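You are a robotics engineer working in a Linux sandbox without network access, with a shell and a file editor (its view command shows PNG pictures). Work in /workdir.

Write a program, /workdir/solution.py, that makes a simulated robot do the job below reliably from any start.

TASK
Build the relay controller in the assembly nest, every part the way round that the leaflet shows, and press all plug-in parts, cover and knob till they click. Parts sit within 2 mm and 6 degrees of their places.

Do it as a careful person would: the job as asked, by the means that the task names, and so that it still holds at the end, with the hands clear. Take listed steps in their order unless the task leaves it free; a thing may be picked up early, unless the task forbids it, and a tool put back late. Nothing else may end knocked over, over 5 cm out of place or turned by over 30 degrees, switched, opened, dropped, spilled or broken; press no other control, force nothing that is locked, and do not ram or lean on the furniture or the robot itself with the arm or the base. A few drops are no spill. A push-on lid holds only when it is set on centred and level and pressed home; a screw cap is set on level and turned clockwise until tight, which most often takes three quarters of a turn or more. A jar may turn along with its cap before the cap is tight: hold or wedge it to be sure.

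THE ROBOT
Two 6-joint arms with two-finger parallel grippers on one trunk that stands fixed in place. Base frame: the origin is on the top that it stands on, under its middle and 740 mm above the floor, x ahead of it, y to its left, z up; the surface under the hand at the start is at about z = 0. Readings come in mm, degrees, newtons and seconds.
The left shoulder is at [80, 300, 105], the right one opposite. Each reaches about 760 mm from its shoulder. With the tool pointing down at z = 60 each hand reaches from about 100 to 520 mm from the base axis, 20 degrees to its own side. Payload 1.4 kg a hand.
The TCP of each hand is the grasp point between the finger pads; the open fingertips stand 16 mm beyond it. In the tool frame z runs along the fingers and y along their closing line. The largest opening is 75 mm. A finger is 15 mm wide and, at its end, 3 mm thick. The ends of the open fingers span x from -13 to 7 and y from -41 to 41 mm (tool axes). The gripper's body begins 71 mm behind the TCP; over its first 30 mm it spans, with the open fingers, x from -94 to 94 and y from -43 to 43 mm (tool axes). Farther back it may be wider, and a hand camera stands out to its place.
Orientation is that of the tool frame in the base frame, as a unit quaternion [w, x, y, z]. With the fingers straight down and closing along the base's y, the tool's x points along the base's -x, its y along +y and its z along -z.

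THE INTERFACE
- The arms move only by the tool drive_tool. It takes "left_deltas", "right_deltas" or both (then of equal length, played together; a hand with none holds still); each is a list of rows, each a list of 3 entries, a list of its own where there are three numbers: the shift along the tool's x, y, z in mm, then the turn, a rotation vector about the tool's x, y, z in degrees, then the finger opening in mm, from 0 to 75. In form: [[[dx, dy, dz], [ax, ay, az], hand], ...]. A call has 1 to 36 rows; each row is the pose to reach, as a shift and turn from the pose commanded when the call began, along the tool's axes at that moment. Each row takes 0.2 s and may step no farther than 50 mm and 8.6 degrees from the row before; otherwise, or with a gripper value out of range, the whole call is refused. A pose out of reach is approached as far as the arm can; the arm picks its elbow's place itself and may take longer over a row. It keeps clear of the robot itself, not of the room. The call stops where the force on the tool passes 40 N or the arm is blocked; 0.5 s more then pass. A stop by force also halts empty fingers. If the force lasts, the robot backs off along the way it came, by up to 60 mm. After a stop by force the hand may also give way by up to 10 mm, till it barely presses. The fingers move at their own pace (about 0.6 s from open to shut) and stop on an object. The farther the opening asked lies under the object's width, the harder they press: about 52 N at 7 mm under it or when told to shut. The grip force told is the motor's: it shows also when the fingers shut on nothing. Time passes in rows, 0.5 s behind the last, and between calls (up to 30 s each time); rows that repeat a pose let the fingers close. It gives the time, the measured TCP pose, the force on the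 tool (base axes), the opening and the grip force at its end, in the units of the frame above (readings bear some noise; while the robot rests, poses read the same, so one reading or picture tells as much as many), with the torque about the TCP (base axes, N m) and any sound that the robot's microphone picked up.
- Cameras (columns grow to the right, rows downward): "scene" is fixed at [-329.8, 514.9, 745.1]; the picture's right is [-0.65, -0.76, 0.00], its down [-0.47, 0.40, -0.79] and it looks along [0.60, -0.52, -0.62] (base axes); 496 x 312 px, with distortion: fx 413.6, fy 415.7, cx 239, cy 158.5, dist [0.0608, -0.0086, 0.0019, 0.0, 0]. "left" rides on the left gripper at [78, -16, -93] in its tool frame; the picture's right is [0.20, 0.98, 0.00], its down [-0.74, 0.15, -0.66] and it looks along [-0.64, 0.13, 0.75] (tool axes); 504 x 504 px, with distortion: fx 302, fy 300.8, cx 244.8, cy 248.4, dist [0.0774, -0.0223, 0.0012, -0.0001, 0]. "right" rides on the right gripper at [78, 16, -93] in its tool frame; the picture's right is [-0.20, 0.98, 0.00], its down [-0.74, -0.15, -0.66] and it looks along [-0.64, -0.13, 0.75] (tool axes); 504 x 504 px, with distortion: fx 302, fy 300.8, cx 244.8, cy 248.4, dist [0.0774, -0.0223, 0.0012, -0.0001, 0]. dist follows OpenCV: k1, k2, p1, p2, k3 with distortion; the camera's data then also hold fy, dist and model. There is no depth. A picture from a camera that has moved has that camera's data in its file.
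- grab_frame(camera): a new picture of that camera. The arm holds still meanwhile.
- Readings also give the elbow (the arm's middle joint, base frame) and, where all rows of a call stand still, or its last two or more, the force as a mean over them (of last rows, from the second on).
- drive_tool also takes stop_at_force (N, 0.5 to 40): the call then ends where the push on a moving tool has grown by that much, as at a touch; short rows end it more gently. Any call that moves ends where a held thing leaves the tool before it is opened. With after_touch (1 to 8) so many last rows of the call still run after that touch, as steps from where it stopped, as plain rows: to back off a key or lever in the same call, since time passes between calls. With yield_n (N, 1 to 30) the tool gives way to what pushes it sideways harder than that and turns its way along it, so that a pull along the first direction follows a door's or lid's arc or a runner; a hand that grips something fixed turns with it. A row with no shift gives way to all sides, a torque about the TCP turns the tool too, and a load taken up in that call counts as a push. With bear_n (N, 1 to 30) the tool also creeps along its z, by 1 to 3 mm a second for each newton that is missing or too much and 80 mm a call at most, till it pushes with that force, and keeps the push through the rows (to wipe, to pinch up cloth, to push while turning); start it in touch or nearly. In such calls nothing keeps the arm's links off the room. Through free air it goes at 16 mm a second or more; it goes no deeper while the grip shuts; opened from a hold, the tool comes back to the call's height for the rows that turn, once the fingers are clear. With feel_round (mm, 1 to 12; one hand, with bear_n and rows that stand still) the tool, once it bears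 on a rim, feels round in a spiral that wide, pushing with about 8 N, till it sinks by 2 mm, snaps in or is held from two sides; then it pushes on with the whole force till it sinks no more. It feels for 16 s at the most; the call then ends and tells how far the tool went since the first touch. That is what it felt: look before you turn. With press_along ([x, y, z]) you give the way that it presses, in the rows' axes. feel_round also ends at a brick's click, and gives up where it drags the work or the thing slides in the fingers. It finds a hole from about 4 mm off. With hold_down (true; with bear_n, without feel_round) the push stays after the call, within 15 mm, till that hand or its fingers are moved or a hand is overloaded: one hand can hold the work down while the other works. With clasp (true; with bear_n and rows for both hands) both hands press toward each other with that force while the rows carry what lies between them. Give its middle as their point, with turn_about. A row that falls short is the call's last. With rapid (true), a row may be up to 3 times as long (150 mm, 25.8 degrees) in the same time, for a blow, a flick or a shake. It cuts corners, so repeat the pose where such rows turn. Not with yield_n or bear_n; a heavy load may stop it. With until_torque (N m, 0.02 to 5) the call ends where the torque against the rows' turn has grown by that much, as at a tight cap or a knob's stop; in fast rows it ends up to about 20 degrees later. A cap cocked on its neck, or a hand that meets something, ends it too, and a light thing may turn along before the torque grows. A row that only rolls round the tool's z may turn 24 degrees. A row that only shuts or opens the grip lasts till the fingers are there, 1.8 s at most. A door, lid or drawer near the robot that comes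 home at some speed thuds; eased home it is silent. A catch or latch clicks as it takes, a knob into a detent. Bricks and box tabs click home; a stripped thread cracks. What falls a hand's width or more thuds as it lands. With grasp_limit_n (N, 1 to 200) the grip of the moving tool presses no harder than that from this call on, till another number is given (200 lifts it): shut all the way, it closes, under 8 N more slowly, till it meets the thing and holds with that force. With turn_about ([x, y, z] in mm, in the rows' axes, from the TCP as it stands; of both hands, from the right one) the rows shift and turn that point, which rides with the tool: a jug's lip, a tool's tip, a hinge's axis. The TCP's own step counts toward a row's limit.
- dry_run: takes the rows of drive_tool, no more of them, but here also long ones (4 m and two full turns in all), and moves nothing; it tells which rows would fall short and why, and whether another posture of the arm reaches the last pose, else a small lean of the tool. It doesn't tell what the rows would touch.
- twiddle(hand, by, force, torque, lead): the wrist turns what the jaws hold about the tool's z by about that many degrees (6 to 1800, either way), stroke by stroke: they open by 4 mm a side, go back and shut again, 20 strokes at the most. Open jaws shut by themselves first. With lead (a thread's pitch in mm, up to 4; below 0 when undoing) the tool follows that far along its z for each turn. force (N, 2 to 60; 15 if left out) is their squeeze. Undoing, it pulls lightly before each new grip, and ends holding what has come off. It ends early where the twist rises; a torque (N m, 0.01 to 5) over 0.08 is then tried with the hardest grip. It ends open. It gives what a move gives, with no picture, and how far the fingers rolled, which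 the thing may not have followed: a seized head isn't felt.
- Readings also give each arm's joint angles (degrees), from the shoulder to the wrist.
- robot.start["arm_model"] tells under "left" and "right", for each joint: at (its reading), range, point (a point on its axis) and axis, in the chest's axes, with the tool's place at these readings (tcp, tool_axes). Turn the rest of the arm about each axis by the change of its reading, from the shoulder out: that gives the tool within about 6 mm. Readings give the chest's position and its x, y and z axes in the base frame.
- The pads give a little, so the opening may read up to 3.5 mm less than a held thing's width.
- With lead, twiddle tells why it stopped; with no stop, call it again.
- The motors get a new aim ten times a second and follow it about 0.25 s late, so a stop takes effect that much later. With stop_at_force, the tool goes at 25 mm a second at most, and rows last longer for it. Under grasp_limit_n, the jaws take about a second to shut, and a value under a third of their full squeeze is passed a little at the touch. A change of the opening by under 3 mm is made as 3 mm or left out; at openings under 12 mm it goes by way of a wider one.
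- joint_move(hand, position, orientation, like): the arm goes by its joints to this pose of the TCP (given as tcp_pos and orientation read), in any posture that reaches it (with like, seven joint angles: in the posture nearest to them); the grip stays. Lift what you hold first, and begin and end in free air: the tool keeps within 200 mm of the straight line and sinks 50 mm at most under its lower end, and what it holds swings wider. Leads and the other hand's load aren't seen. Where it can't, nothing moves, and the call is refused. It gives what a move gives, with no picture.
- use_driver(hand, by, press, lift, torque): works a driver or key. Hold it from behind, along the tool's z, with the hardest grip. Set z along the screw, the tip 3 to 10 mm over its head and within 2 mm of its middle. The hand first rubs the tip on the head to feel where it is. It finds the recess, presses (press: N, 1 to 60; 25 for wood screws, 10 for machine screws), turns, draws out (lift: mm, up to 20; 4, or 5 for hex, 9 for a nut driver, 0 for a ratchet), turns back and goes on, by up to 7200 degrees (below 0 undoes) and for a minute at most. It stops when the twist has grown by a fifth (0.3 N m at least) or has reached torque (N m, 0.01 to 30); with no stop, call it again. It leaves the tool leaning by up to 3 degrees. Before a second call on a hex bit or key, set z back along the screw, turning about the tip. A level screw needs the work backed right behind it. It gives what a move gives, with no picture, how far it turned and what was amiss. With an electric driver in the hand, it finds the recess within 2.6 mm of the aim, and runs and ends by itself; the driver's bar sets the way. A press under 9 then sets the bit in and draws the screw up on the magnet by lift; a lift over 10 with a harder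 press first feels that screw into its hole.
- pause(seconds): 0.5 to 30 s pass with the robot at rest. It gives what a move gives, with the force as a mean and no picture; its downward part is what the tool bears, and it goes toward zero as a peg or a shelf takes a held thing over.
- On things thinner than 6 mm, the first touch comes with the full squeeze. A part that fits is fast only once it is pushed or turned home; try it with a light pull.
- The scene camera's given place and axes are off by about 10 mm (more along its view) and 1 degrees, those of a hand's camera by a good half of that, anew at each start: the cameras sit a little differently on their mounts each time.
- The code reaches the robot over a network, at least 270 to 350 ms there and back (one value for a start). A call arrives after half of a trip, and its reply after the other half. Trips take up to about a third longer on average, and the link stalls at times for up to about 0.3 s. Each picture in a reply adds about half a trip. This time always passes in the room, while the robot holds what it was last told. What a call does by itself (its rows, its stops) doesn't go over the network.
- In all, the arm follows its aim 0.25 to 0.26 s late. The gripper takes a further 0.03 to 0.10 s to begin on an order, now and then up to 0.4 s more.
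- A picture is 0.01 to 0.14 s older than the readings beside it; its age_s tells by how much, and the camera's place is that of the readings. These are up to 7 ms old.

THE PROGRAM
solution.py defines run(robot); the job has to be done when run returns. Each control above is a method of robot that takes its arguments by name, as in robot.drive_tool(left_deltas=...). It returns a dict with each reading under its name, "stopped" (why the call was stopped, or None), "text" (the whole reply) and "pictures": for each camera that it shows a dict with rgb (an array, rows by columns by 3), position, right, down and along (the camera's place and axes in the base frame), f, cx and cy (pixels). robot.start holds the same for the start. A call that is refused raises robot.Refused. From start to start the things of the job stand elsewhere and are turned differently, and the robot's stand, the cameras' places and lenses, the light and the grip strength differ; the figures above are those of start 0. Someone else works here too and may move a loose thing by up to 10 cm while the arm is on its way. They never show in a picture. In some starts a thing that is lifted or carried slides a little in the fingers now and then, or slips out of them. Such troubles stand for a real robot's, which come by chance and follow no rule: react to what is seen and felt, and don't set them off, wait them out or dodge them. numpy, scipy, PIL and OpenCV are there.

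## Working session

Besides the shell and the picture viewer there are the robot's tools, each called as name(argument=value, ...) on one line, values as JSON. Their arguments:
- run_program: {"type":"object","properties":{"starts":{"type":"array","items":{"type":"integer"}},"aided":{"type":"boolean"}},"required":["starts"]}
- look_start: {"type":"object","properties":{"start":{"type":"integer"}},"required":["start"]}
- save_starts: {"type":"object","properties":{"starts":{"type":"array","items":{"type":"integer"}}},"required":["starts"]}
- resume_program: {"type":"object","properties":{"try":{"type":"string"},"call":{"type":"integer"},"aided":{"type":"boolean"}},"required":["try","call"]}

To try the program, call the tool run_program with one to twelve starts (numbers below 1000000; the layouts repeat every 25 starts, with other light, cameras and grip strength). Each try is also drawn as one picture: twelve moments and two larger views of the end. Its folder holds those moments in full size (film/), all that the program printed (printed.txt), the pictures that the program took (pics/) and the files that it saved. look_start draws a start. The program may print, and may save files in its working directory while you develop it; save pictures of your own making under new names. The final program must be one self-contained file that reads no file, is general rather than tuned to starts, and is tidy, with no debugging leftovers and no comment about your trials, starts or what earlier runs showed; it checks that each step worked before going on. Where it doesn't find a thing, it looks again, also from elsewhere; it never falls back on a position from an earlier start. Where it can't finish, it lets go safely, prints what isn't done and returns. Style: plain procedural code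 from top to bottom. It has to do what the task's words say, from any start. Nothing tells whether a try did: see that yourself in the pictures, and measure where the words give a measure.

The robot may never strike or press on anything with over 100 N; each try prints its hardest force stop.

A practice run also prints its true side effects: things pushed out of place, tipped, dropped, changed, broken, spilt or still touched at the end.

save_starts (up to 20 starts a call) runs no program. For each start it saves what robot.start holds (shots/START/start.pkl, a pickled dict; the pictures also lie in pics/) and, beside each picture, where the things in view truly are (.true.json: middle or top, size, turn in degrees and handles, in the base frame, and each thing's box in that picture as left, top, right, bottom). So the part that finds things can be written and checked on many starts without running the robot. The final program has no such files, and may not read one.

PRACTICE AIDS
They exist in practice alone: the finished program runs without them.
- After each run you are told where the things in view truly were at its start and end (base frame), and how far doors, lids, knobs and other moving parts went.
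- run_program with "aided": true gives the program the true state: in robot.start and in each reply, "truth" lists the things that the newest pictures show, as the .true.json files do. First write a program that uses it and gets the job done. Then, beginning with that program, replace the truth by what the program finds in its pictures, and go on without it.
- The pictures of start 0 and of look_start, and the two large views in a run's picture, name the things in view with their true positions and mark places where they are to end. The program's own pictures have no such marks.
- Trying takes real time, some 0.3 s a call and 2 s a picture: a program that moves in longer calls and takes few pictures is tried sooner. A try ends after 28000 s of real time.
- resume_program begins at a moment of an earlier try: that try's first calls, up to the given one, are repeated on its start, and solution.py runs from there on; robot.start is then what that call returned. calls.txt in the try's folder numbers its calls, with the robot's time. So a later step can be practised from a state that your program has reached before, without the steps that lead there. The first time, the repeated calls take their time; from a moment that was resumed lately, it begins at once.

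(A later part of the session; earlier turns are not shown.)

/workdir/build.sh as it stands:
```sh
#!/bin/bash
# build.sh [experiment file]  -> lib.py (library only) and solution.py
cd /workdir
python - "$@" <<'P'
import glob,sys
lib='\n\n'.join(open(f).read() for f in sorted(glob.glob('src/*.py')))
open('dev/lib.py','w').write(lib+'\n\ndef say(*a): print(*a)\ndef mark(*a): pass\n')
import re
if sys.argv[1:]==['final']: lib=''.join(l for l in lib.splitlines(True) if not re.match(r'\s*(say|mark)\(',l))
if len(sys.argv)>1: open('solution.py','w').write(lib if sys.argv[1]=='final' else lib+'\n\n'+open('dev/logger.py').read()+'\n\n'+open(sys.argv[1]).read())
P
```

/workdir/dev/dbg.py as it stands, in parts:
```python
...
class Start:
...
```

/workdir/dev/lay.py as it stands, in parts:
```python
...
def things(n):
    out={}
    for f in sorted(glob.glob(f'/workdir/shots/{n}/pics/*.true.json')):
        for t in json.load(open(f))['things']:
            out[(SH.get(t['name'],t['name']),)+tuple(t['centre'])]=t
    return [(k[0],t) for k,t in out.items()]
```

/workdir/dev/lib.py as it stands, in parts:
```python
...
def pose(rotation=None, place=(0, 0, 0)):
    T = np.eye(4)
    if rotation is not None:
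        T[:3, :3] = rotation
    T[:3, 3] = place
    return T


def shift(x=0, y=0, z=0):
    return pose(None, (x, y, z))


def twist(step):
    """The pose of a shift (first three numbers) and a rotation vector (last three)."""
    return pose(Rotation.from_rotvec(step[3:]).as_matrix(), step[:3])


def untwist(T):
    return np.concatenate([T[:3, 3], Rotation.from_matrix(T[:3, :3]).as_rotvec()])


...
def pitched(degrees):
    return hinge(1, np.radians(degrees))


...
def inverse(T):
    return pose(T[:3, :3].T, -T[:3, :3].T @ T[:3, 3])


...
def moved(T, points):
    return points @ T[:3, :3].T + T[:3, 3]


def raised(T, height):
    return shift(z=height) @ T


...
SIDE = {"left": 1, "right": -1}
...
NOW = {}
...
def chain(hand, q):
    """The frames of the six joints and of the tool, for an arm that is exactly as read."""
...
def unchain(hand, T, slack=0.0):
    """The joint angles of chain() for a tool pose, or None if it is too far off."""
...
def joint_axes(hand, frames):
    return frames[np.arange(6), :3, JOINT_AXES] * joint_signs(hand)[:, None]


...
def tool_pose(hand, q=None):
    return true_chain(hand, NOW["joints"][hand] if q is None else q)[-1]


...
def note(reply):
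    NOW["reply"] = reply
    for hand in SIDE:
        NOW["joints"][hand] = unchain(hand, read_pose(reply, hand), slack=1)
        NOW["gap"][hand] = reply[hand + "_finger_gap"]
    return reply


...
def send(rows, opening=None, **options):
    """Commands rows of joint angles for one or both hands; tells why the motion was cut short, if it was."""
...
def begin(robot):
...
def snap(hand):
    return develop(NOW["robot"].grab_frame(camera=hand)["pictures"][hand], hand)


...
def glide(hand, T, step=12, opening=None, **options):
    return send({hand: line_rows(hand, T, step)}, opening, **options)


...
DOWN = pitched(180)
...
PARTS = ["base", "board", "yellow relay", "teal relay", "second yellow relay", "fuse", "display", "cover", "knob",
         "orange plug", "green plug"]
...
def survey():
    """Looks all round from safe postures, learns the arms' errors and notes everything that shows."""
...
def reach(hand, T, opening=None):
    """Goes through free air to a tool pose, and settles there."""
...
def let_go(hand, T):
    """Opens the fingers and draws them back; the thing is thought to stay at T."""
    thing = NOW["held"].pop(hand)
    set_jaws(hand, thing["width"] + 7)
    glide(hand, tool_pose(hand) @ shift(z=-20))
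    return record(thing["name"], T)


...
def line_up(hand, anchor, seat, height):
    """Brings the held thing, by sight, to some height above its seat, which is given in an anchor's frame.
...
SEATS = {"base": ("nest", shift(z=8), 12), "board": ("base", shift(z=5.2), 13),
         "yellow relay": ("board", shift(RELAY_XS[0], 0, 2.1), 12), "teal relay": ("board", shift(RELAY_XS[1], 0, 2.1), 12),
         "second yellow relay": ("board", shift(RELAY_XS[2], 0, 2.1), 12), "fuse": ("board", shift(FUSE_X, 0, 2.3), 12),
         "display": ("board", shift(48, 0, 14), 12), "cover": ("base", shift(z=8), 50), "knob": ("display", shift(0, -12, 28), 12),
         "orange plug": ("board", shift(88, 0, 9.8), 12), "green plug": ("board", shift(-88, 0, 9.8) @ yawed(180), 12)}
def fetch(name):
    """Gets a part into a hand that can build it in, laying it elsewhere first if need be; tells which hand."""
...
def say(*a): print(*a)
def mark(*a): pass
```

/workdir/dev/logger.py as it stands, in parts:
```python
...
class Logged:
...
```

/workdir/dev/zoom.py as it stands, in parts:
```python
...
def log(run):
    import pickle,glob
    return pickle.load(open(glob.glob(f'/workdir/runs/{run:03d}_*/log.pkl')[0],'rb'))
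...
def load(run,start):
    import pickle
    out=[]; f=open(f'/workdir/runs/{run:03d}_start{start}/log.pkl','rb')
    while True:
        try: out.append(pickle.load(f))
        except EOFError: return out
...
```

```bash
cd /workdir; cat src/80_planning.py src/85_handling.py src/90_job.py; cat dev/logger.py dev/dbg.py exp/looks.py; cat /tmp/c.py
```

```text
# ---------------------------------------------------------------- planning grasps
# A grasp is a dict: the tool's pose in the thing's frame, the width between the jaws, and a cost.

def pinches(aims, closing, width, angles, cost=0):
    """Grasps that put the pads on some points, close along x (0) or y (1) and lean by some angles from the top."""
    return [dict(tool=shift(*aim) @ yawed(90 - 90 * closing) @ pitched(angle) @ yawed(flip) @ DOWN @ shift(z=-11), width=width,
                 cost=cost + 0.3 * np.hypot(*aim[:2])) for aim in aims for angle in angles for flip in (0, 180)]


def toppler_grasps(kind):
    half, top = SHAPES[kind]["half"], SHAPES[kind]["corners"][-1, 2]
    return [grasp for closing in (1, 0) for z, angles, cost in [(top - 4.5, range(-36, 37, 12), 0), (top - 11, range(0, 360, 15), 0),
                                                                (0.7 * top - 10.6, range(0, 360, 15), 5)]
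            for grasp in pinches([(0, 0, z)], closing, 2 * half[closing], angles, cost + 25 * (1 - closing))]


LEANS = range(-60, 61, 10)
GRASPS = {kind: toppler_grasps(kind) for kind in TOPPLERS}
GRASPS.update(
    base=pinches([(x, 0, 7.5) for x in (0, -35, 35, -70, 70, -93, 93)], 1, 56, LEANS),
    board=pinches([(14.4, 0, 18)], 1, 27.4, LEANS) + pinches([(-88, 0, 11)], 1, 32, LEANS) + pinches([(88, 0, 11)], 1, 25, LEANS),
    cover=pinches([(x, 0, z) for x, z in ((0, 25), (-35, 25), (35, 25), (-64, 29), (64, 29), (-94, 8), (94, 8))], 1, 56, LEANS),
    display=pinches([(0, 0, 9.5)], 1, 44, LEANS) + pinches([(0, 0, 9.5), (0, -14, 9.5), (0, 14, 11)], 0, 40, LEANS, 10),
    knob=[dict(grasp, tool=yawed(yaw) @ grasp["tool"]) for yaw in range(0, 180, 20) for grasp in pinches([(0, 0, 10)], 1, 20, LEANS)])
HOVER = 32


def lean_of(T):
    """Degrees by which the tool leans from straight down."""
    return np.degrees(np.arccos(np.clip(-T[2, 2], -1, 1)))


def strain(hand, T, gap, table, ways):
    """How awkward it is for the tool to be at T and at some poses on its way there; None where it can't be."""
    if lean_of(T) > 66:
        return None
    postures = [joints_for(hand, P, 3) for P in [T] + ways]
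    if any(q is None for q in postures):
        return None
    room = min(leeway(gripper_bulks(hand, P, gap), table, 4) for P in [T] + ways)
    frames = true_chain(hand, postures[0])
    if room < 0.9 or leeway(link_bulks(frames)[2:], table) < 5 or leeway(gripper_bulks(hand, T, gap), table_of(link_bulks(frames)[:2])) < 8:
        return None
    return 0.6 * lean_of(T) + 2 * max(0, 15 - min(map(spare, postures))) + 3 * (4 - room)


def ways_to_take(thing, T, hands=tuple(SIDE)):
    """The ways in which a thing at T can be taken, the best first: grasps with their hand and opening."""
    table, own = surroundings([thing]), table_of([(SHAPES[thing["kind"]]["bulk"], np.eye(4))])
    ways = []
    for grasp, hand in itertools.product(GRASPS[thing["kind"]], hands):
        tool = T @ grasp["tool"]
        if lean_of(tool) > 66 or joints_for(hand, tool @ shift(z=-2), 2) is None:
            continue
        for back, extra in [(0, 13), (2, 13), (0, 7), (2, 7), (3.5, 10)]:
            local = grasp["tool"] @ shift(z=-back)
            if leeway(gripper_bulks(hand, T @ local, grasp["width"] + extra)[:4], table, 2) > 0.9:
                cost = strain(hand, T @ local, grasp["width"] + extra, table, [T @ local @ shift(z=-HOVER), raised(T @ local, 25)])
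                if cost is not None and leeway(gripper_bulks(hand, local, grasp["width"] + 2), own) > 0.2:
                    ways.append(dict(grasp, tool=local, hand=hand, opening=grasp["width"] + extra,
                                     cost=grasp["cost"] + cost + 2 * back + 13 - extra))
                break
    return sorted(ways, key=lambda way: way["cost"])


def placing_strain(thing, way, T, height):
    """The strain of lowering a thing that is held in some way to T, from some height, and of letting go of it there."""
    tool = T @ way["tool"]
    return strain(way["hand"], tool, way["width"] + 6, surroundings([thing]), [raised(tool, height), tool @ shift(z=-20)])


MEETING_PLACES = [(290, 0, 190), (240, 0, 220), (300, 70, 170), (300, -70, 170), (340, 0, 240)]


def meeting(thing, giving, taking):
    """Where a thing can pass from one hand to the other, or None."""
    giver, taker = giving["hand"], taking["hand"]
    for back in (0, 12, HOVER):
        if leeway(gripper_bulks(taker, taking["tool"] @ shift(z=-back), taking["width"] + 10),
                  table_of(gripper_bulks(giver, giving["tool"], giving["width"])), 5) < 2:
            return None
    options = []
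    for place, stance in itertools.product(MEETING_PLACES, STANCES):
        T = pose(stance[:3, :3] @ taking["tool"][:3, :3].T, place)
        if lean_of(T @ giving["tool"]) < 105:
            postures = [unchain(giver, T @ giving["tool"]), unchain(taker, T @ taking["tool"])]
            if all(q is not None and spare(q) > 6 for q in postures):
                options.append((-min(25, *map(spare, postures)) + 0.01 * stride(postures[0], PARKED), len(options), T))
    table = surroundings([thing], 20)
    for _, _, T in sorted(options)[:25]:
        postures = [(way["hand"], joints_for(way["hand"], T @ way["tool"] @ shift(z=-back), 4))
                    for way in (giving, taking) for back in (0, HOVER + 5)]
        if all(q is not None and arm_leeways(hand, q, table).min() > 20 for hand, q in postures):
            links = [link_bulks(true_chain(hand, q)) for hand, q in postures[::2]]
            if min(leeway(links[k], table_of(arm_bulks(*postures[2 - 2 * k]))) for k in (0, 1)) > 25:
                return T
    return None


def plan_carry(thing, T, seat, height):
    """How to get a thing from T into its seat: the way to take it, and where and how to pass it on if that is needed."""
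    ways = ways_to_take(thing, T)
    direct = [(way["cost"] + cost, k) for k, way in enumerate(ways) for cost in [placing_strain(thing, way, seat, height)]
              if cost is not None and lean_of(seat @ way["tool"]) < 41 and np.hypot(*moved(way["tool"], np.array([0, 0, 11]))[:2]) < 40]
    if direct:
        return ways[min(direct)[1]], None, None
    if thing["kind"] not in TOPPLERS:
        return None
    takers = [dict(grasp, hand=hand, opening=grasp["width"] + 10) for grasp in GRASPS[thing["kind"]][:14] for hand in SIDE]
    takers = [dict(way, cost=way["cost"] + cost) for way in takers for cost in [placing_strain(thing, way, seat, height)] if cost is not None]
    pairs = [(giving, taking) for giving in ways for taking in takers if giving["hand"] != taking["hand"]]
    for giving, taking in sorted(pairs, key=lambda pair: pair[0]["cost"] + 2 * pair[1]["cost"]):
        place = meeting(thing, giving, taking) if giving["cost"] < 75 else None
        if place is not None:
            return giving, place, taking
    return None


def plan_move(thing, seat=None, height=0):
    """A way to take a thing and a free place to lay it: one from which it can go to its seat, if possible."""
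    shape, chance, nest = SHAPES[thing["kind"]], NOW["chance"], NOW["things"]["nest"]["pose"]
    table = np.vstack([surroundings([thing], -100), table_of([(KEEP_FREE, nest)])])
    places = []
    for x, y, yaw in chance.uniform((110, -480, 0), (620, 480, 360), (700, 3)):
        T = shift(x, y) @ yawed(yaw) @ shift(*-moved(thing["rest"], shape["middle"])[:2]) @ thing["rest"]
        room = leeway([(shape["bulk"], T)], table, 45)
        if room > 14:
            places.append((abs(x - 300) + abs(y) - 5 * room, len(places), T))
    ways, fallback, tested = ways_to_take(thing, thing["pose"]), None, 0
    for _, _, T in sorted(places):
        for way in ways[:12]:
            if placing_strain(thing, way, T, 25) is not None:
                fallback, tested = fallback or (way, T), tested + 1
                if seat is None or plan_carry(thing, T, seat, height):
                    return way, T
                break
        if tested > 12:
            break
    return fallback


KEEP_FREE = make_bulk([box(135, 55, (0, 50))], 500)
# ---------------------------------------------------------------- handling

def follow_hands():
    for hand, thing in NOW["held"].items():
        thing["pose"] = tool_pose(hand) @ thing["grip"]


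def sight(thing, picture, spread=(2.5, 2.5, 1.5, 1, 1, 2)):
    """A thing's pose as one picture shows it, and the share of its edges that were found."""
    follow_hands()
    T, quality, _ = fit(views_of(thing["name"], [picture]), SHAPES[thing["kind"]], thing["pose"], spread, (7, 4, 2.5, 1.4, 0.8))
    return T, quality


def sight_held(hand, picture, spread=(2, 0.6, 2, 1.5, 3, 1.5)):
    """Learns from the hand's own picture how a thing sits between its fingers."""
    thing, tool = NOW["held"][hand], tool_pose(hand, picture["joints"])
    follow_hands()
    T, quality, _ = fit(views_of(thing["name"], [picture]), SHAPES[thing["kind"]], tool @ thing["grip"], spread,
                        (7, 4, 2.5, 1.4, 0.8), tool @ shift(z=10))
    say("   held q %.2f" % quality, np.round(untwist(inverse(tool @ shift(z=10)) @ T @ inverse(thing["grip"]) @ shift(z=10)) * [1, 1, 1, 57, 57, 57], 1))
    if quality > 0.4:
        thing["grip"] = inverse(tool) @ T
    follow_hands()
    return quality


def reach(hand, T, opening=None):
    """Goes through free air to a tool pose, and settles there."""
    q = joints_for(hand, T, 0)
    if q is None:
        raise Trouble(f"the {hand} arm can't reach that far")
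    if stride(q, NOW["joints"][hand]) > 40:
        travel(hand, q, opening, exact=True)
    else:
        send({hand: line_rows(hand, T, 12)[:-1] + shimmy(q)}, opening)


def close_on(thing, way):
    """Brings the open fingers round a thing, by sight, and closes them."""
    hand, T = way["hand"], thing["pose"]
    in_air = "grip" in thing
    for _ in range(3):
        reach(hand, T @ way["tool"] @ shift(z=-HOVER), way["opening"])
        T, quality = sight(thing, snap(hand), (4, 4, 4, 2, 2, 2) if in_air else (2.5, 2.5, 1, 1, 1, 2))
        off = untwist(inverse(tool_pose(hand) @ shift(z=HOVER)) @ T @ way["tool"])
        say("   hover q %.2f" % quality, np.round(off * [1, 1, 1, 57, 57, 57], 1))
        if quality < 0.4:
            raise Trouble(f"the {thing['name']} isn't where it was")
        if np.linalg.norm(off[:2]) < 3.5:
            break
    stopped = glide(hand, T @ way["tool"], 9)
    off = untwist(inverse(T @ way["tool"]) @ tool_pose(hand))
    set_jaws(hand, 0, grasp_limit_n=40)
    say("   closed", stopped, np.round(off * [1, 1, 1, 57, 57, 57], 1), NOW["gap"][hand], way["width"])
    if stopped or not -4.5 < NOW["gap"][hand] - way["width"] < 2.5:
        set_jaws(hand, way["opening"])
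        glide(hand, tool_pose(hand) @ shift(z=-HOVER))
        raise Trouble(f"the fingers missed the {thing['name']}")
    return shift(-off[0], 0, -off[2]) @ inverse(way["tool"])


def take(thing, way):
    """Picks a thing up; gives the thing as it is held."""
    hand = way["hand"]
    grip = close_on(thing, way)
    thing = NOW["held"][hand] = record(thing["name"], thing["pose"])
    thing.update(grip=grip, width=way["width"])
    glide(hand, raised(tool_pose(hand), 25))
    sight_held(hand, snap(hand))
    return thing


def pass_on(thing, giver, place, taking):
    reach(giver, place @ inverse(thing["grip"]))
    follow_hands()
    grip = close_on(thing, taking)
    set_jaws(giver, thing["width"] + 12)
    thing.update(grip=grip, width=taking["width"])
    NOW["held"] = {taking["hand"]: thing}
    glide(giver, tool_pose(giver) @ shift(z=-HOVER))
    sight_held(taking["hand"], snap(taking["hand"]))


def let_go(hand, T):
    """Opens the fingers and draws them back; the thing is thought to stay at T."""
    thing = NOW["held"].pop(hand)
    set_jaws(hand, thing["width"] + 7)
    glide(hand, tool_pose(hand) @ shift(z=-20))
    return record(thing["name"], T)


def lay_down(hand, T):
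    tool = T @ inverse(NOW["held"][hand]["grip"])
    reach(hand, raised(tool, 25))
    glide(hand, raised(tool, -1), 6)
    let_go(hand, T)


def line_up(hand, anchor, seat, height):
    """Brings the held thing, by sight, to some height above its seat, which is given in an anchor's frame.

    Gives the pose at which the tool will be when the thing is seated.
    """
    thing, T = NOW["held"][hand], anchor["pose"]
    for _ in range(5):
        reach(hand, raised(T @ seat, height) @ inverse(thing["grip"]))
        picture = snap(hand)
        sight_held(hand, picture, (1, 0.5, 1, 1, 1.5, 1))
        T, quality = sight(anchor, picture, (2.5, 2.5, 1.5, 0.5, 0.5, 0.7))
        off = untwist(inverse(raised(T @ seat, height)) @ thing["pose"])
        say("   line up q %.2f" % quality, np.round(off * [1, 1, 1, 57, 57, 57], 1))
        if np.linalg.norm(off[:2]) < 0.6 and np.abs(off[3:]).max() < 0.015:
            break
    return T @ seat @ inverse(thing["grip"])
# ---------------------------------------------------------------- the job

# For each part: what it sits on, its seat in that thing's frame, and the height above the seat at which to line it up.
SEATS = {"base": ("nest", shift(z=8), 12), "board": ("base", shift(z=5.2), 13),
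         "yellow relay": ("board", shift(RELAY_XS[0], 0, 2.1), 12), "teal relay": ("board", shift(RELAY_XS[1], 0, 2.1), 12),
         "second yellow relay": ("board", shift(RELAY_XS[2], 0, 2.1), 12), "fuse": ("board", shift(FUSE_X, 0, 2.3), 12),
         "display": ("board", shift(48, 0, 14), 12), "cover": ("base", shift(z=8), 50), "knob": ("display", shift(0, -12, 28), 12),
         "orange plug": ("board", shift(88, 0, 9.8), 12), "green plug": ("board", shift(-88, 0, 9.8) @ yawed(180), 12)}


def fetch(name):
    """Gets a part into a hand that can build it in, laying it elsewhere first if need be; tells which hand."""
    below, seat, height = SEATS[name]
    for _ in range(4):
        thing = locate(name)
        plan = plan_carry(thing, thing["pose"], NOW["things"][below]["pose"] @ seat, height)
        if plan:
            way, place, taking = plan
            say("carry", name, way["hand"], "cost %.0f" % way["cost"], "handover" if taking else "direct")
            mark("plan " + name)
            thing = take(thing, way)
            if taking:
                pass_on(thing, way["hand"], place, taking)
            return (taking or way)["hand"]
        move = plan_move(thing, NOW["things"][below]["pose"] @ seat, height)
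        if move is None:
            raise Trouble(f"the {name} can't be taken")
        say("move", name, move[0]["hand"], "cost %.0f" % move[0]["cost"], move[1][:3, 3])
        take(thing, move[0])
        lay_down(move[0]["hand"], move[1])
    raise Trouble(f"the {name} can't be brought to its seat")
# ---- development logging
import pickle as _pk, time as _tm, traceback as _tb
np.set_printoptions(precision=2,suppress=True,linewidth=200)
class Logged:
    def __init__(s,r): s.r=r; s.start=r.start; s.Refused=r.Refused; s.n=0; s.f=open('log.pkl','wb'); _pk.dump(('start',{},r.start),s.f); s.t0=_tm.time()
    def mark(s,tag):
        _pk.dump(('mark',dict(tag=tag,call=s.n),{k:v for k,v in NOW.items() if k!='robot'}),s.f); s.f.flush()
        say('##',tag,'real',round(_tm.time()-s.t0),'cpu',round(_tm.process_time()))
    def __getattr__(s,name):
        def f(**k):
            try: r=getattr(s.r,name)(**k)
            except s.Refused as e:
                _pk.dump((name,k,str(e)),s.f); s.f.flush(); say('REFUSED',name,e); raise
            s.n+=1; _pk.dump((name,k,r),s.f); s.f.flush(); return r
        return f
def restore(robot,run,start,tag):
    f=open(f'/workdir/runs/{run:03d}_start{start}/log.pkl','rb')
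    while True:
        n,k,r=_pk.load(f)
        if n=='mark' and k['tag']==tag: break
    NOW.clear(); NOW.update(r,robot=robot); robot.n=k['call']
_dbg=open('dbg.txt','w')
def say(*a): print('%4d %5.0f'%(NOW['robot'].n,NOW['reply']['t']),*a,file=_dbg,flush=True)
def mark(tag): NOW['robot'].mark(tag)
from lib import *
import lib,pickle,time,sys
from zoom import zoom,tile,load,frames
np.set_printoptions(precision=2,suppress=True,linewidth=200)
def overlay(pic,scene,cam=None,box=None,s=400,gamma=.8,ks=None,pad=10):
    cam=camera_pose(pic) if cam is None else cam; sc=[(m,inverse(cam)@T) for m,T in scene]
    SS=[edge_samples(pic,*sc[k],sc[:k]+sc[k+1:]) for k in (ks or range(len(sc)))]; SS=[S for S in SS if S is not None]
    if box is None:
        if SS: p=np.vstack([S['pixels'] for S in SS]); box=np.r_[p.min(0)-pad,p.max(0)+pad].astype(int)
        else: box=np.array([0,0,504,504])
    box=np.array(box)
    if s>50: s=s/max(box[2]-box[0],box[3]-box[1])
    im=zoom(pic['rgb'],[int(b) for b in box],s,gamma,grid=0)
    for S in SS:
        for p,h in zip((S['pixels']-box[:2]+.5)*s-.5,S['coloured']): cv2.circle(im,(int(p[0]*16),int(p[1]*16)),12,(255,0,255) if h else (0,255,255),-1,cv2.LINE_AA,4)
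    return im
def label(im,t): cv2.putText(im,str(t),(3,14),0,.5,(255,0,0),1); return im
class Start:
    def __init__(s,L): s.start=L[0][2]
def replay(run,n,tags=None):
    """{tag: (state at the mark, pictures taken since the previous mark)}"""
    L=load(run,n); begin(Start(L)); out={}; raw=[]
    for name,k,r in L[1:]:
        if name=='grab_frame': raw.append((r['pictures'][k['camera']],k['camera'],dict(NOW['joints']),dict(NOW['gap'])))
        elif name=='mark':
            if tags is None or k['tag'] in tags: out[k['tag']]=(r,raw)
            raw=[]
        elif isinstance(r,dict) and 'left_tcp_pos' in r: note(r)
    return out
def enter(state,raw=()):
    NOW.update(pickle.loads(pickle.dumps(state))); keep=dict(NOW['joints']),dict(NOW['gap']); P=[]
    for p,h,j,g in raw:
        NOW['joints'],NOW['gap']=j,g; P.append(develop(p,h))
    NOW['joints'],NOW['gap']=keep
    return P
def run(robot):
    robot=Logged(robot); begin(robot); survey(); robot.mark('survey')
    for name in PARTS:
        try: locate(name)
        except Trouble as e: print('TROUBLE',name,e)
        robot.mark(name)
import sys; sys.path.insert(0,'/workdir/dev')
from dbg import *
for n in (8,12):
    R=replay(12,n); enter(R['green plug'][0])
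    for name in PARTS:
        th=NOW['things'][name]; below,seat,h=SEATS[name]; S=NOW['things'][below]['pose']@seat; t=time.time()
        p=plan_carry(th,th['pose'],S,h); out='none'
        if p: out=(p[0]['hand'],round(p[0]['cost']),round(lean_of(th['pose']@p[0]['tool'])),p[2] and (round(p[2]['cost']),round(lean_of(p[2]['tool'])),p[1][:3,3]))
        else:
            m=plan_move(th,S,h); out=m and ('move',m[0]['hand'],round(m[0]['cost']),m[1][:3,3],plan_carry(th,m[1],S,h) is not None)
        print(n,name,out,'%.1f'%(time.time()-t)); record(name,S)['built']=True
```

View /workdir/start0/pics/000_scene.png

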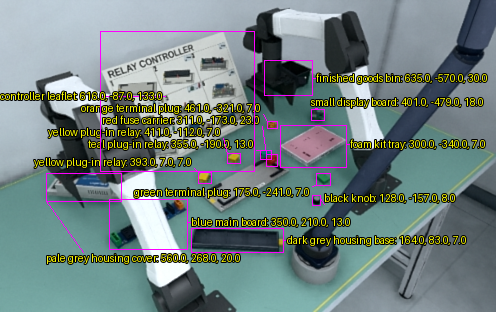

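```bash
cd /workdir; cat dev/lay.py dev/zoom.py; python - <<'P'
import sys; sys.path.insert(0,'dev')
from lay import *
for n in (1,4,6,11,15,16,20,22):
    print(n)
    t=things(n)
    print(t if not hasattr(t,'items') else {k:v for k,v in list(t.items())[:20]})
    break
P
ls runs | tail -20; ls runs/012_start0
```

```text
import json,glob,numpy as np
SH={'dark grey housing base':'base','blue main board':'board','yellow plug-in relay':'yellow','teal plug-in relay':'teal','red fuse carrier':'fuse','green terminal plug':'green','orange terminal plug':'orange','small display board':'display','pale grey housing cover':'cover','black knob':'knob','foam kit tray':'tray','controller leaflet':'leaflet','finished goods bin':'bin'}
def things(n):
    out={}
    for f in sorted(glob.glob(f'/workdir/shots/{n}/pics/*.true.json')):
        for t in json.load(open(f))['things']:
            out[(SH.get(t['name'],t['name']),)+tuple(t['centre'])]=t
    return [(k[0],t) for k,t in out.items()]
import sys,cv2,numpy as np
def zoom(img,box,s=5,gamma=1.0,grid=10):
    x0,y0,x1,y1=box
    M=np.array([[1/s,0,x0-0.5+0.5/s],[0,1/s,y0-0.5+0.5/s]])
    im=cv2.warpAffine(img,M,(int((x1-x0)*s),int((y1-y0)*s)),flags=cv2.INTER_CUBIC|cv2.WARP_INVERSE_MAP)
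    im=(255*(im/255.0)**gamma).astype(np.uint8)
    if grid:
        for x in range(-(-x0//grid)*grid,x1,grid):
            X=int((x-x0+0.5)*s); cv2.line(im,(X,0),(X,6),(255,0,255),1)
            if x%(2*grid)==0: cv2.putText(im,str(x),(X-12,18),0,0.4,(255,0,255),1)
        for y in range(-(-y0//grid)*grid,y1,grid):
            Y=int((y-y0+0.5)*s); cv2.line(im,(0,Y),(6,Y),(255,0,255),1)
            if y%(2*grid)==0: cv2.putText(im,str(y),(8,Y+4),0,0.4,(255,0,255),1)
    return im
def tile(ims,cols,out='/workdir/v/a.png'):
    h=max(i.shape[0] for i in ims); w=max(i.shape[1] for i in ims); cols=min(cols,len(ims))
    W=np.zeros((h*((len(ims)+cols-1)//cols),w*cols,3),np.uint8)
    for k,i in enumerate(ims): W[(k//cols)*h:(k//cols)*h+i.shape[0],(k%cols)*w:(k%cols)*w+i.shape[1]]=i
    cv2.imwrite(out,W[:,:,::-1])
def log(run):
    import pickle,glob
    return pickle.load(open(glob.glob(f'/workdir/runs/{run:03d}_*/log.pkl')[0],'rb'))
def pics(run):
    out={}
    for i,(n,k,r) in enumerate(log(run)):
        if 'left_tcp_pos' in r: last=r
        if n=='grab_frame': out[i]=dict(r['pictures'][k['camera']],hand=k['camera'],reply=last,truth=r.get('truth'))
    return out
def load(run,start):
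    import pickle
    out=[]; f=open(f'/workdir/runs/{run:03d}_start{start}/log.pkl','rb')
    while True:
        try: out.append(pickle.load(f))
        except EOFError: return out
def frames(run,start):
    return [dict(r['pictures'][k['camera']],hand=k['camera'],call=i) for i,(n,k,r) in enumerate(load(run,start)) if n=='grab_frame']
1
[('base', {'name': 'dark grey housing base', 'centre': [185.0, 88.0, 7.0], 'size': [213.0, 56.0, 14.0], 'yaw': 103.0, 'tilt': 0, 'foot_top_z': [0.0, 14.0], 'box': [267, 184, 292, 224]}), ('board', {'name': 'blue main board', 'centre': [415.0, 311.0, 13.0], 'size': [192.0, 44.0, 27.0], 'yaw': -67.0, 'tilt': 0, 'foot_top_z': [0.0, 27.0], 'box': [106, 197, 155, 253]}), ('yellow', {'name': 'yellow plug-in relay', 'centre': [436.0, 4.0, 7.0], 'size': [13.0, 29.0, 30.0], 'yaw': 46.0, 'tilt': 90, 'foot_top_z': [0.0, 13.0], 'box': [195, 165, 209, 174]}), ('teal', {'name': 'teal plug-in relay', 'centre': [407.0, -114.0, 7.0], 'size': [13.0, 29.0, 30.0], 'yaw': 126.0, 'tilt': 90, 'foot_top_z': [0.0, 13.0], 'box': [225, 154, 237, 161]}), ('yellow', {'name': 'yellow plug-in relay', 'centre': [173.0, -144.0, 7.0], 'size': [13.0, 29.0, 30.0], 'yaw': 173.0, 'tilt': 90, 'foot_top_z': [0.0, 13.0], 'box': [316, 161, 324, 168]}), ('fuse', {'name': 'red fuse carrier', 'centre': [317.0, -268.0, 5.0], 'size': [10.0, 32.0, 27.0], 'yaw': -72.0, 'tilt': 90, 'foot_top_z': [0.0, 10.0]}), ('orange', {'name': 'orange terminal plug', 'centre': [491.0, -123.0, 7.0], 'size': [13.0, 24.0, 27.0], 'yaw': 33.0, 'tilt': 90, 'foot_top_z': [0.0, 13.0], 'box': [201, 150, 211, 156]}), ('display', {'name': 'small display board', 'centre': [469.0, -204.0, 18.0], 'size': [40.0, 44.0, 35.0], 'yaw': -98.0, 'tilt': 0, 'foot_top_z': [0.0, 35.0], 'box': [215, 137, 234, 150]}), ('cover',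 {'name': 'pale grey housing cover', 'centre': [207.0, 366.0, 20.0], 'size': [204.0, 56.0, 39.0], 'yaw': -95.0, 'tilt': 0, 'foot_top_z': [0.0, 39.0], 'box': [164, 221, 262, 307]}), ('knob', {'name': 'black knob', 'centre': [400.0, 55.0, 8.0], 'size': [20.0, 20.0, 16.0], 'yaw': -98.0, 'tilt': 0, 'foot_top_z': [0.0, 16.0], 'box': [200, 173, 209, 182]}), ('tray', {'name': 'foam kit tray', 'centre': [300.0, -140.0, 7.0], 'size': [176.0, 112.0, 14.0], 'yaw': -90.0, 'tilt': 0, 'foot_top_z': [0.0, 14.0], 'box': [239, 146, 273, 174]}), ('leaflet', {'name': 'controller leaflet', 'centre': [618.0, 150.0, 133.0], 'size': [420.0, 193.0, 265.0], 'yaw': -89.0, 'tilt': 0, 'foot_top_z': [0.0, 265.0], 'box': [-13, 59, 184, 227]}), ('bin', {'name': 'finished goods bin', 'centre': [635.0, -370.0, 30.0], 'size': [150.0, 110.0, 60.0], 'yaw': -90.0, 'tilt': 0, 'foot_top_z': [0.0, 60.0], 'box': [177, 108, 226, 136]})]
008_start25
009_start25
010_start25
010_start31
011_start0
011_start1
011_start10
011_start12
011_start16
011_start2
011_start21
011_start3
011_start4
011_start5
011_start8
011_start9
012_start0
012_start12
012_start8
012_start9
calls.txt
film
film.png
log.pkl
pics
printed.txt
solution.py
```

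```bash
cd /workdir; cat > /tmp/k.py <<'P'
import sys; sys.path.insert(0,'/workdir/dev')
from dbg import *
rows=[]
for n in (0,8,9,12):
    L=load(12,n); begin(Start(L)); cmd={h:chain(h,NOW['joints'][h])[-1] for h in SIDE}
    for name,k,r in L[1:]:
        if name=='joint_move':
            note(r); w,x,y,z=k['orientation']; cmd[k['hand']]=pose(Rotation.from_quat([x,y,z,w]).as_matrix(),k['position'])
        if name=='drive_tool':
            note(r)
            for h in SIDE:
                if h+'_deltas' in k:
                    d=k[h+'_deltas'][-1]; cmd[h]=cmd[h]@twist(np.r_[d[0],np.radians(d[1])])
                    q=NOW['joints'][h]; qc=unchain(h,cmd[h],1); fr=chain(h,q); ax=joint_axes(h,fr)
                    J=np.hstack([np.cross(ax,(fr[6,:3,3]-fr[:6,:3,3])/1000),ax])
                    tau=J@np.r_[r[h+'_contact_force'],r[h+'_ft_torque']]
                    rows.append(np.r_[qc-q,tau])
rows=np.array(rows); print(len(rows))
for j in range(6):
    a,b=rows[:,j],rows[:,6+j]; p=np.polyfit(a,b,1); print(j,np.degrees(a).std(),b.std(),p,np.corrcoef(a,b)[0,1], np.degrees(np.percentile(a,[2,25,50,75,98])))
print(L[5][2]['text'] if 'text' in L[5][2] else L[4][2]['text'])
P
python /tmp/k.py; cat runs/012_start0/printed.txt | tail -30; ls exp; cat exp/*bear* 2>/dev/null | head -50
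```

```text
315
0 0.25075904675605754 0.34850134620343215 [-10.16   0.02] -0.12759083157570583 [-0.63 -0.16  0.    0.13  0.47]
1 0.33108827986711553 0.41383536871908444 [8.4  0.01] 0.11731948185669033 [-0.6  -0.19  0.09  0.29  0.69]
2 0.35603675444370403 0.9513873799121835 [-47.98   0.06] -0.31337249230968395 [-0.76 -0.21  0.01  0.23  0.65]
3 0.32661067354214135 0.634638221470396 [4.07 0.05] 0.03652573759626736 [-0.7  -0.27 -0.06  0.19  0.6 ]
4 0.2564649405657782 0.15699766743449434 [-2.48  0.  ] -0.07079947946429871 [-0.47 -0.17  0.05  0.22  0.47]
5 0.30508320872968203 0.11983631429122577 [-2.37 -0.01] -0.10540751517421461 [-0.67 -0.22 -0.05  0.19  0.54]
taken
   fuse 1 right like 0.81 q 0.59 lead 45 [ 288.  -117.5    4.8] [ 0.98 -0.03  0.18]
   fuse 1 right like 0.57 q 0.24 lead 7 [ 326.8 -153.2   19.4] [-0.04  0.96  0.28]
   fuse 2 right like 0.59 q 0.39 lead 37 [ 328.8 -161.2   23.4] [-0.2  -0.98  0.07]
   fuse 1 right like 0.76 q 0.57 lead 39 [ 296.5 -160.1    9.4] [-0.12 -0.99  0.07]
   fuse 1 right like 0.81 q 0.24 lead 37 [ 282.8 -198.5   26.8] [ 0.05  0.06 -1.  ]
   fuse 1 right like 0.86 q 0.55 lead 2 [ 294.7 -226.9   -1.1] [0.98 0.15 0.12]
   fuse 1 right like 0.79 q 0.63 lead 67 [ 291.5 -181.1  -12.4] [ 0.1  -0.01  0.99]
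   fuse 1 right like 0.84 q 0.33 lead 24 [ 301.4 -206.    27.8] [-0.13 -0.02 -0.99]
TROUBLE fuse the fuse can't be found
## fuse call 197 t 431.2 real 469 cpu 32
   display 1 right like 0.24 q 0.60 lead 25 [ 324.1 -172.8   -6.7] [-0.06  0.16  0.99]
   display 2 right like 0.42 q 0.47 lead 116 [ 322.5 -172.4   -7.3] [0.04 0.05 1.  ]
   display 1 right like 0.22 q 0.34 lead 242 [ 282.9 -176.6    5. ] [0.36 0.19 0.91]
   display 1 right like 0.25 q 0.45 lead 91 [ 313.1 -178.2   -6.5] [-0.2   0.21  0.96]
   display 1 left like 0.50 q 0.39 lead 92 [ 326.9 -141.1   10.3] [-0.22  0.66  0.72]
   display 1 left like 0.26 q 0.45 lead 33 [ 344.6 -191.9   -6.2] [ 0.44 -0.39  0.81]
   display 1 right like 0.66 q 0.80 lead 868 [ 393.8 -476.    -1. ] [ 0.01 -0.02  1.  ]
   display 2 right like 0.53 q 0.69 lead 1836 [ 393.1 -473.8    1.3] [-0.01 -0.01  1.  ]
## display call 216 t 478.1 real 518 cpu 35
   cover 1 left like 0.65 q 0.89 lead 4043 [547.4 274.8   0.2] [-0.  0.  1.]
## cover call 218 t 482.9 real 523 cpu 36
   knob 1 left like 0.83 q 0.83 lead 2319 [ 117.7 -158.4   -3.8] [ 0.02 -0.01  1.  ]
   knob 2 left like 0.85 q 0.69 lead 3546 [ 117.8 -155.7    0.4] [-0.01  0.04  1.  ]
## knob call 223 t 498.2 real 538 cpu 37
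   orange plug 1 right like 0.84 q 0.80 lead 103 [ 450.7 -303.6    4.1] [ 0.99 -0.14  0.04]
   orange plug 2 right like 0.80 q 0.81 lead 235 [ 450.7 -303.3    4.7] [1.   0.01 0.01]
## orange plug call 228 t 514.0 real 553 cpu 38
   green plug 1 right like 0.90 q 0.57 lead 33 [ 169.6 -257.7   14.2] [-0.95  0.31 -0.03]
   green plug 2 right like 0.89 q 0.64 lead 169 [ 164.6 -252.1    7.3] [-1.   -0.01 -0.02]
## green plug call 232 t 525.3 real 563 cpu 39
looks.py
survey.py
```

```bash
cd /workdir; cat > /tmp/k.py <<'P'
import sys; sys.path.insert(0,'/workdir/dev')
from dbg import *
import zoom as Z
for run,n in ((9,25),(10,25),(10,31)):
    L=pickle.load(open(f'/workdir/runs/{run:03d}_start{n}/log.pkl','rb'))
    print(run,n,type(L),len(L))
    if not isinstance(L,list): L=load(run,n)
    for i,(name,k,r) in enumerate(L):
        if isinstance(r,dict) and 'left_tcp_pos' in r:
            for h in SIDE:
                if abs(r[h+'_contact_force'][2])>7: print(i,name,h,{a:b for a,b in k.items() if 'deltas' not in a},k.get(h+'_deltas',[0])[-1],r[h+'_tcp_pos'],r[h+'_contact_force'],r[h+'_ft_torque'],r['stopped'])
P
python /tmp/k.py 2>&1 | cut -c1-330 | head -50
```

```text
9 25 <class 'list'> 154
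150 drive_tool right {'bear_n': 20} [[0, 0, 0], [0, 0, 0], 0] [299.9, -69.4, 23.4] [-0.3, 2.4, 18.2] [0.06, 0.15, -0.02] None
152 drive_tool right {} [[0, 0, 0], [0, 0, 0], 0] [299.9, -69.4, 23.5] [-1.2, 1.4, 18.7] [0.01, 0.14, -0.03] None
10 25 <class 'list'> 130
10 31 <class 'list'> 130
```

```bash
cd /workdir; cat > exp/first.py <<'P'
import os
def stiffness_test():
    hand='right'; T=NOW['things']['nest']['pose']
    spot=moved(T,np.array([0,0,8.]))
    for lean in (0,25):
        tool=shift(*spot)@pitched(-lean)@DOWN@shift(z=-16)
        reach(hand,raised(tool,20),0)
        glide(hand,raised(tool,-3),5)
        q0=NOW['joints'][hand].copy()
        fr=chain(hand,q0); ax=joint_axes(hand,fr); tip=moved(fr[6],np.array([0,0,16.]))
        J=np.cross(ax,(tip-fr[:6,:3,3])/1000)
        for F in [(0,0,-8),(0,0,-16),(0,0,-25),(5,0,-25),(-5,0,-25),(0,5,-25),(0,-5,-25),(0,0,-25),(0,0,-10),(0,0,0)]:
            qc=q0+J@F/np.radians(1)*np.radians(1)/np.array([80,80,80,30,15,15])
            a=NOW['command'][hand]
            st=send({hand:[a+(qc-a)*f for f in (.25,.5,.75,1,1)]})
            q=NOW['joints'][hand]; r=NOW['reply']
            say('K',lean,F,st,'err',np.degrees(qc-q),'moved',np.degrees(q-q0),untwist(inverse(chain(hand,q0)[-1])@chain(hand,q)[-1])[:3],r[hand+'_contact_force'],r[hand+'_ft_torque'])
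        glide(hand,raised(tool,20))
def run(robot):
    robot=Logged(robot); begin(robot); survey(); mark('survey')
    try:
        if os.getcwd().endswith('start6'): return stiffness_test()
        for name in PARTS[:3]:
            below,seat,h=SEATS[name]
            hand=fetch(name); mark('held '+name)
            anchor=NOW['things'][below if below!='base' else 'nest']
            S=inverse(anchor['pose'])@NOW['things'][below]['pose']@seat
            tool=line_up(hand,anchor,S,h); mark('lined '+name)
            for dz in (3,-2,-6):
                st=glide(hand,raised(tool,dz),4)
                say('down',dz,st,untwist(inverse(tool)@tool_pose(hand))*[1,1,1,57,57,57],NOW['reply'][hand+'_contact_force'],NOW['reply']['text'][-200:] if 'ound' in NOW['reply']['text'] else '')
            snap(hand)
            let_go(hand,anchor['pose']@S)['built']=True
            snap(hand); mark('built '+name)
    except Trouble as e: say('TROUBLE',e)
    except Exception: say(_tb.format_exc())
P
./build.sh exp/first.py
```

```text
(no output)
```

run_program(starts=[6,1,4,11])

```text
start 6: the program ran to its end; ended at 87 s after 46 calls; force stops 0; side effects: none; picture: runs/013_start6/film.png
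truly, at the start (base frame, mm): dark grey housing base middle [169.0, 72.0, 7.0], turned 62.0 degrees; blue main board middle [399.0, 302.0, 13.0], turned -175.0 degrees; yellow plug-in relay middle [541.0, -394.0, 7.0], turned 125.0 degrees; teal plug-in relay middle [479.0, -275.0, 7.0], turned -79.0 degrees; yellow plug-in relay middle [441.0, -105.0, 7.0], turned 23.0 degrees; red fuse carrier middle [396.0, -291.0, 5.0], turned 93.0 degrees; green terminal plug middle [117.0, -143.0, 7.0], turned 73.0 degrees; orange terminal plug middle [284.0, -529.0, 7.0], turned 99.0 degrees; small display board middle [412.0, -449.0, 18.0], turned 40.0 degrees; pale grey housing cover middle [386.0, 130.0, 20.0], turned 6.0 degrees; black knob middle [364.0, -197.0, 8.0], turned 63.0 degrees; foam kit tray middle [300.0, -340.0, 7.0], turned -90.0 degrees; controller leaflet middle [622.0, -68.0, 133.0], turned -90.0 degrees; finished goods bin middle [635.0, -570.0, 30.0], turned -90.0 degrees
truly, at the end (base frame, mm): dark grey housing base middle [169.0, 72.0, 7.0], turned 62.0 degrees; blue main board middle [399.0, 302.0, 13.0], turned -175.0 degrees; yellow plug-in relay middle [541.0, -394.0, 7.0], turned 125.0 degrees; teal plug-in relay middle [479.0, -275.0, 7.0], turned -79.0 degrees; yellow plug-in relay middle [441.0, -105.0, 7.0], turned 23.0 degrees; red fuse carrier middle [396.0, -291.0, 5.0], turned 93.0 degrees; green terminal plug middle [117.0, -143.0, 7.0], turned 73.0 degrees; orange terminal plug middle [284.0, -529.0, 7.0], turned 99.0 degrees; pale grey housing cover middle [386.0, 130.0, 20.0], turned 6.0 degrees; black knob middle [364.0, -197.0, 8.0], turned 63.0 degrees; foam kit tray middle [300.0, -340.0, 7.0], turned -90.0 degrees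; controller leaflet middle [622.0, -68.0, 133.0], turned -90.0 degrees

start 1: the program ran to its end; ended at 196 s after 101 calls; force stops 0; side effects: none; picture: runs/013_start1/film.png
truly, at the start (base frame, mm): dark grey housing base middle [185.0, 88.0, 7.0], turned 103.0 degrees; blue main board middle [415.0, 311.0, 13.0], turned -67.0 degrees; yellow plug-in relay middle [436.0, 4.0, 7.0], turned 46.0 degrees; teal plug-in relay middle [407.0, -114.0, 7.0], turned 126.0 degrees; yellow plug-in relay middle [173.0, -144.0, 7.0], turned 173.0 degrees; red fuse carrier middle [317.0, -268.0, 5.0], turned -72.0 degrees; orange terminal plug middle [491.0, -123.0, 7.0], turned 33.0 degrees; small display board middle [469.0, -204.0, 18.0], turned -98.0 degrees; pale grey housing cover middle [207.0, 366.0, 20.0], turned -95.0 degrees; black knob middle [400.0, 55.0, 8.0], turned -98.0 degrees; foam kit tray middle [300.0, -140.0, 7.0], turned -90.0 degrees; controller leaflet middle [618.0, 150.0, 133.0], turned -89.0 degrees; finished goods bin middle [635.0, -370.0, 30.0], turned -90.0 degrees
truly, at the end (base frame, mm): dark grey housing base middle [305.0, 135.0, 15.0], turned -90.0 degrees; blue main board middle [305.0, 130.0, 27.0], turned -90.0 degrees; yellow plug-in relay middle [308.0, 182.0, 32.0], turned 162.0 degrees; teal plug-in relay middle [407.0, -114.0, 7.0], turned 126.0 degrees; yellow plug-in relay middle [173.0, -144.0, 7.0], turned 173.0 degrees; red fuse carrier middle [317.0, -268.0, 5.0], turned -72.0 degrees; orange terminal plug middle [491.0, -123.0, 7.0], turned 33.0 degrees; small display board middle [469.0, -204.0, 18.0], turned -98.0 degrees; pale grey housing cover middle [207.0, 366.0, 20.0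], turned -95.0 degrees; black knob middle [428.0, 100.0, 8.0], turned -98.0 degrees; controller leaflet middle [618.0, 150.0, 133.0], turned -89.0 degrees; foam kit tray middle [300.0, -140.0, 7.0], turned -90.0 degrees

start 4: the program ran to its end; ended at 85 s after 49 calls; force stops 0; side effects: none; picture: runs/013_start4/film.png
truly, at the start (base frame, mm): dark grey housing base middle [262.0, 307.0, 7.0], turned -151.0 degrees; blue main board middle [650.0, 398.0, 13.0], turned 31.0 degrees; yellow plug-in relay middle [478.0, 70.0, 7.0], turned -149.0 degrees; teal plug-in relay middle [154.0, 111.0, 7.0], turned 127.0 degrees; yellow plug-in relay middle [346.0, -22.0, 7.0], turned 66.0 degrees; green terminal plug middle [258.0, 72.0, 7.0], turned -46.0 degrees; orange terminal plug middle [212.0, 138.0, 7.0], turned 153.0 degrees; small display board middle [255.0, -130.0, 18.0], turned 49.0 degrees; pale grey housing cover middle [614.0, 201.0, 20.0], turned -137.0 degrees; black knob middle [396.0, 67.0, 8.0], turned 161.0 degrees; finished goods bin middle [258.0, -428.0, 30.0], turned -135.0 degrees; foam kit tray middle [184.0, -28.0, 7.0], turned -135.0 degrees; controller leaflet middle [582.0, -45.0, 133.0], turned -135.0 degrees
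truly, at the end (base frame, mm): dark grey housing base middle [381.0, 162.0, 15.0], turned -135.0 degrees; blue main board middle [650.0, 398.0, 13.0], turned 31.0 degrees; yellow plug-in relay middle [478.0, 70.0, 7.0], turned -149.0 degrees; teal plug-in relay middle [154.0, 111.0, 7.0], turned 127.0 degrees; yellow plug-in relay middle [346.0, -22.0, 7.0], turned 66.0 degrees; green terminal plug middle [258.0, 72.0, 7.0], turned -46.0 degrees; orange terminal plug middle [212.0, 138.0, 7.0], turned 153.0 degrees; small display board middle [255.0, -130.0, 18.0], turned 49.0 degrees; pale grey housing cover middle [614.0, 201.0, 20.0], turned -137.0 degrees; black knob middle [396.0, 67.0, 8.0], turned 161.0 degrees; finished goods bin middle [258.0, -428.0, 30.0], turned -135.0 degrees; foam kit tray middle [184.0, -28.0, 7.0], turned -135.0 degrees

start 11: the program ran to its end; ended at 212 s after 119 calls; force stops 0; side effects: none; picture: runs/013_start11/film.png
truly, at the start (base frame, mm): dark grey housing base middle [166.0, 37.0, 7.0], turned -114.0 degrees; blue main board middle [288.0, 227.0, 13.0], turned -85.0 degrees; teal plug-in relay middle [432.0, -484.0, 7.0], turned -96.0 degrees; yellow plug-in relay middle [398.0, -368.0, 7.0], turned -12.0 degrees; red fuse carrier middle [201.0, -197.0, 5.0], turned 126.0 degrees; green terminal plug middle [220.0, -122.0, 7.0], turned -43.0 degrees; orange terminal plug middle [98.0, -115.0, 7.0], turned -68.0 degrees; small display board middle [423.0, -269.0, 18.0], turned -145.0 degrees; pale grey housing cover middle [456.0, 218.0, 20.0], turned -92.0 degrees; black knob middle [417.0, -45.0, 8.0], turned -46.0 degrees; foam kit tray middle [300.0, -340.0, 7.0], turned -90.0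 degrees; controller leaflet middle [609.0, -29.0, 133.0], turned -91.0 degrees; finished goods bin middle [635.0, -570.0, 30.0], turned -90.0 degrees
truly, at the end (base frame, mm): dark grey housing base middle [305.0, -66.0, 15.0], turned -90.0 degrees; blue main board middle [304.0, -70.0, 27.0], turned -90.0 degrees; yellow plug-in relay middle [532.0, -452.0, 7.0], turned 25.0 degrees; teal plug-in relay middle [432.0, -484.0, 7.0], turned -96.0 degrees; yellow plug-in relay middle [305.0, -3.0, 32.0], turned 90.0 degrees; red fuse carrier middle [201.0, -197.0, 5.0], turned 126.0 degrees; green terminal plug middle [220.0, -122.0, 7.0], turned -43.0 degrees; orange terminal plug middle [98.0, -115.0, 7.0], turned -68.0 degrees; small display board middle [423.0, -269.0, 18.0], turned -145.0 degrees; pale grey housing cover middle [456.0, 218.0, 20.0], turned -92.0 degrees; black knob middle [417.0, -45.0, 8.0], turned -46.0 degrees; foam kit tray middle [300.0, -340.0, 7.0], turned -90.0 degrees; controller leaflet middle [609.0, -29.0, 133.0], turned -91.0 degrees
```

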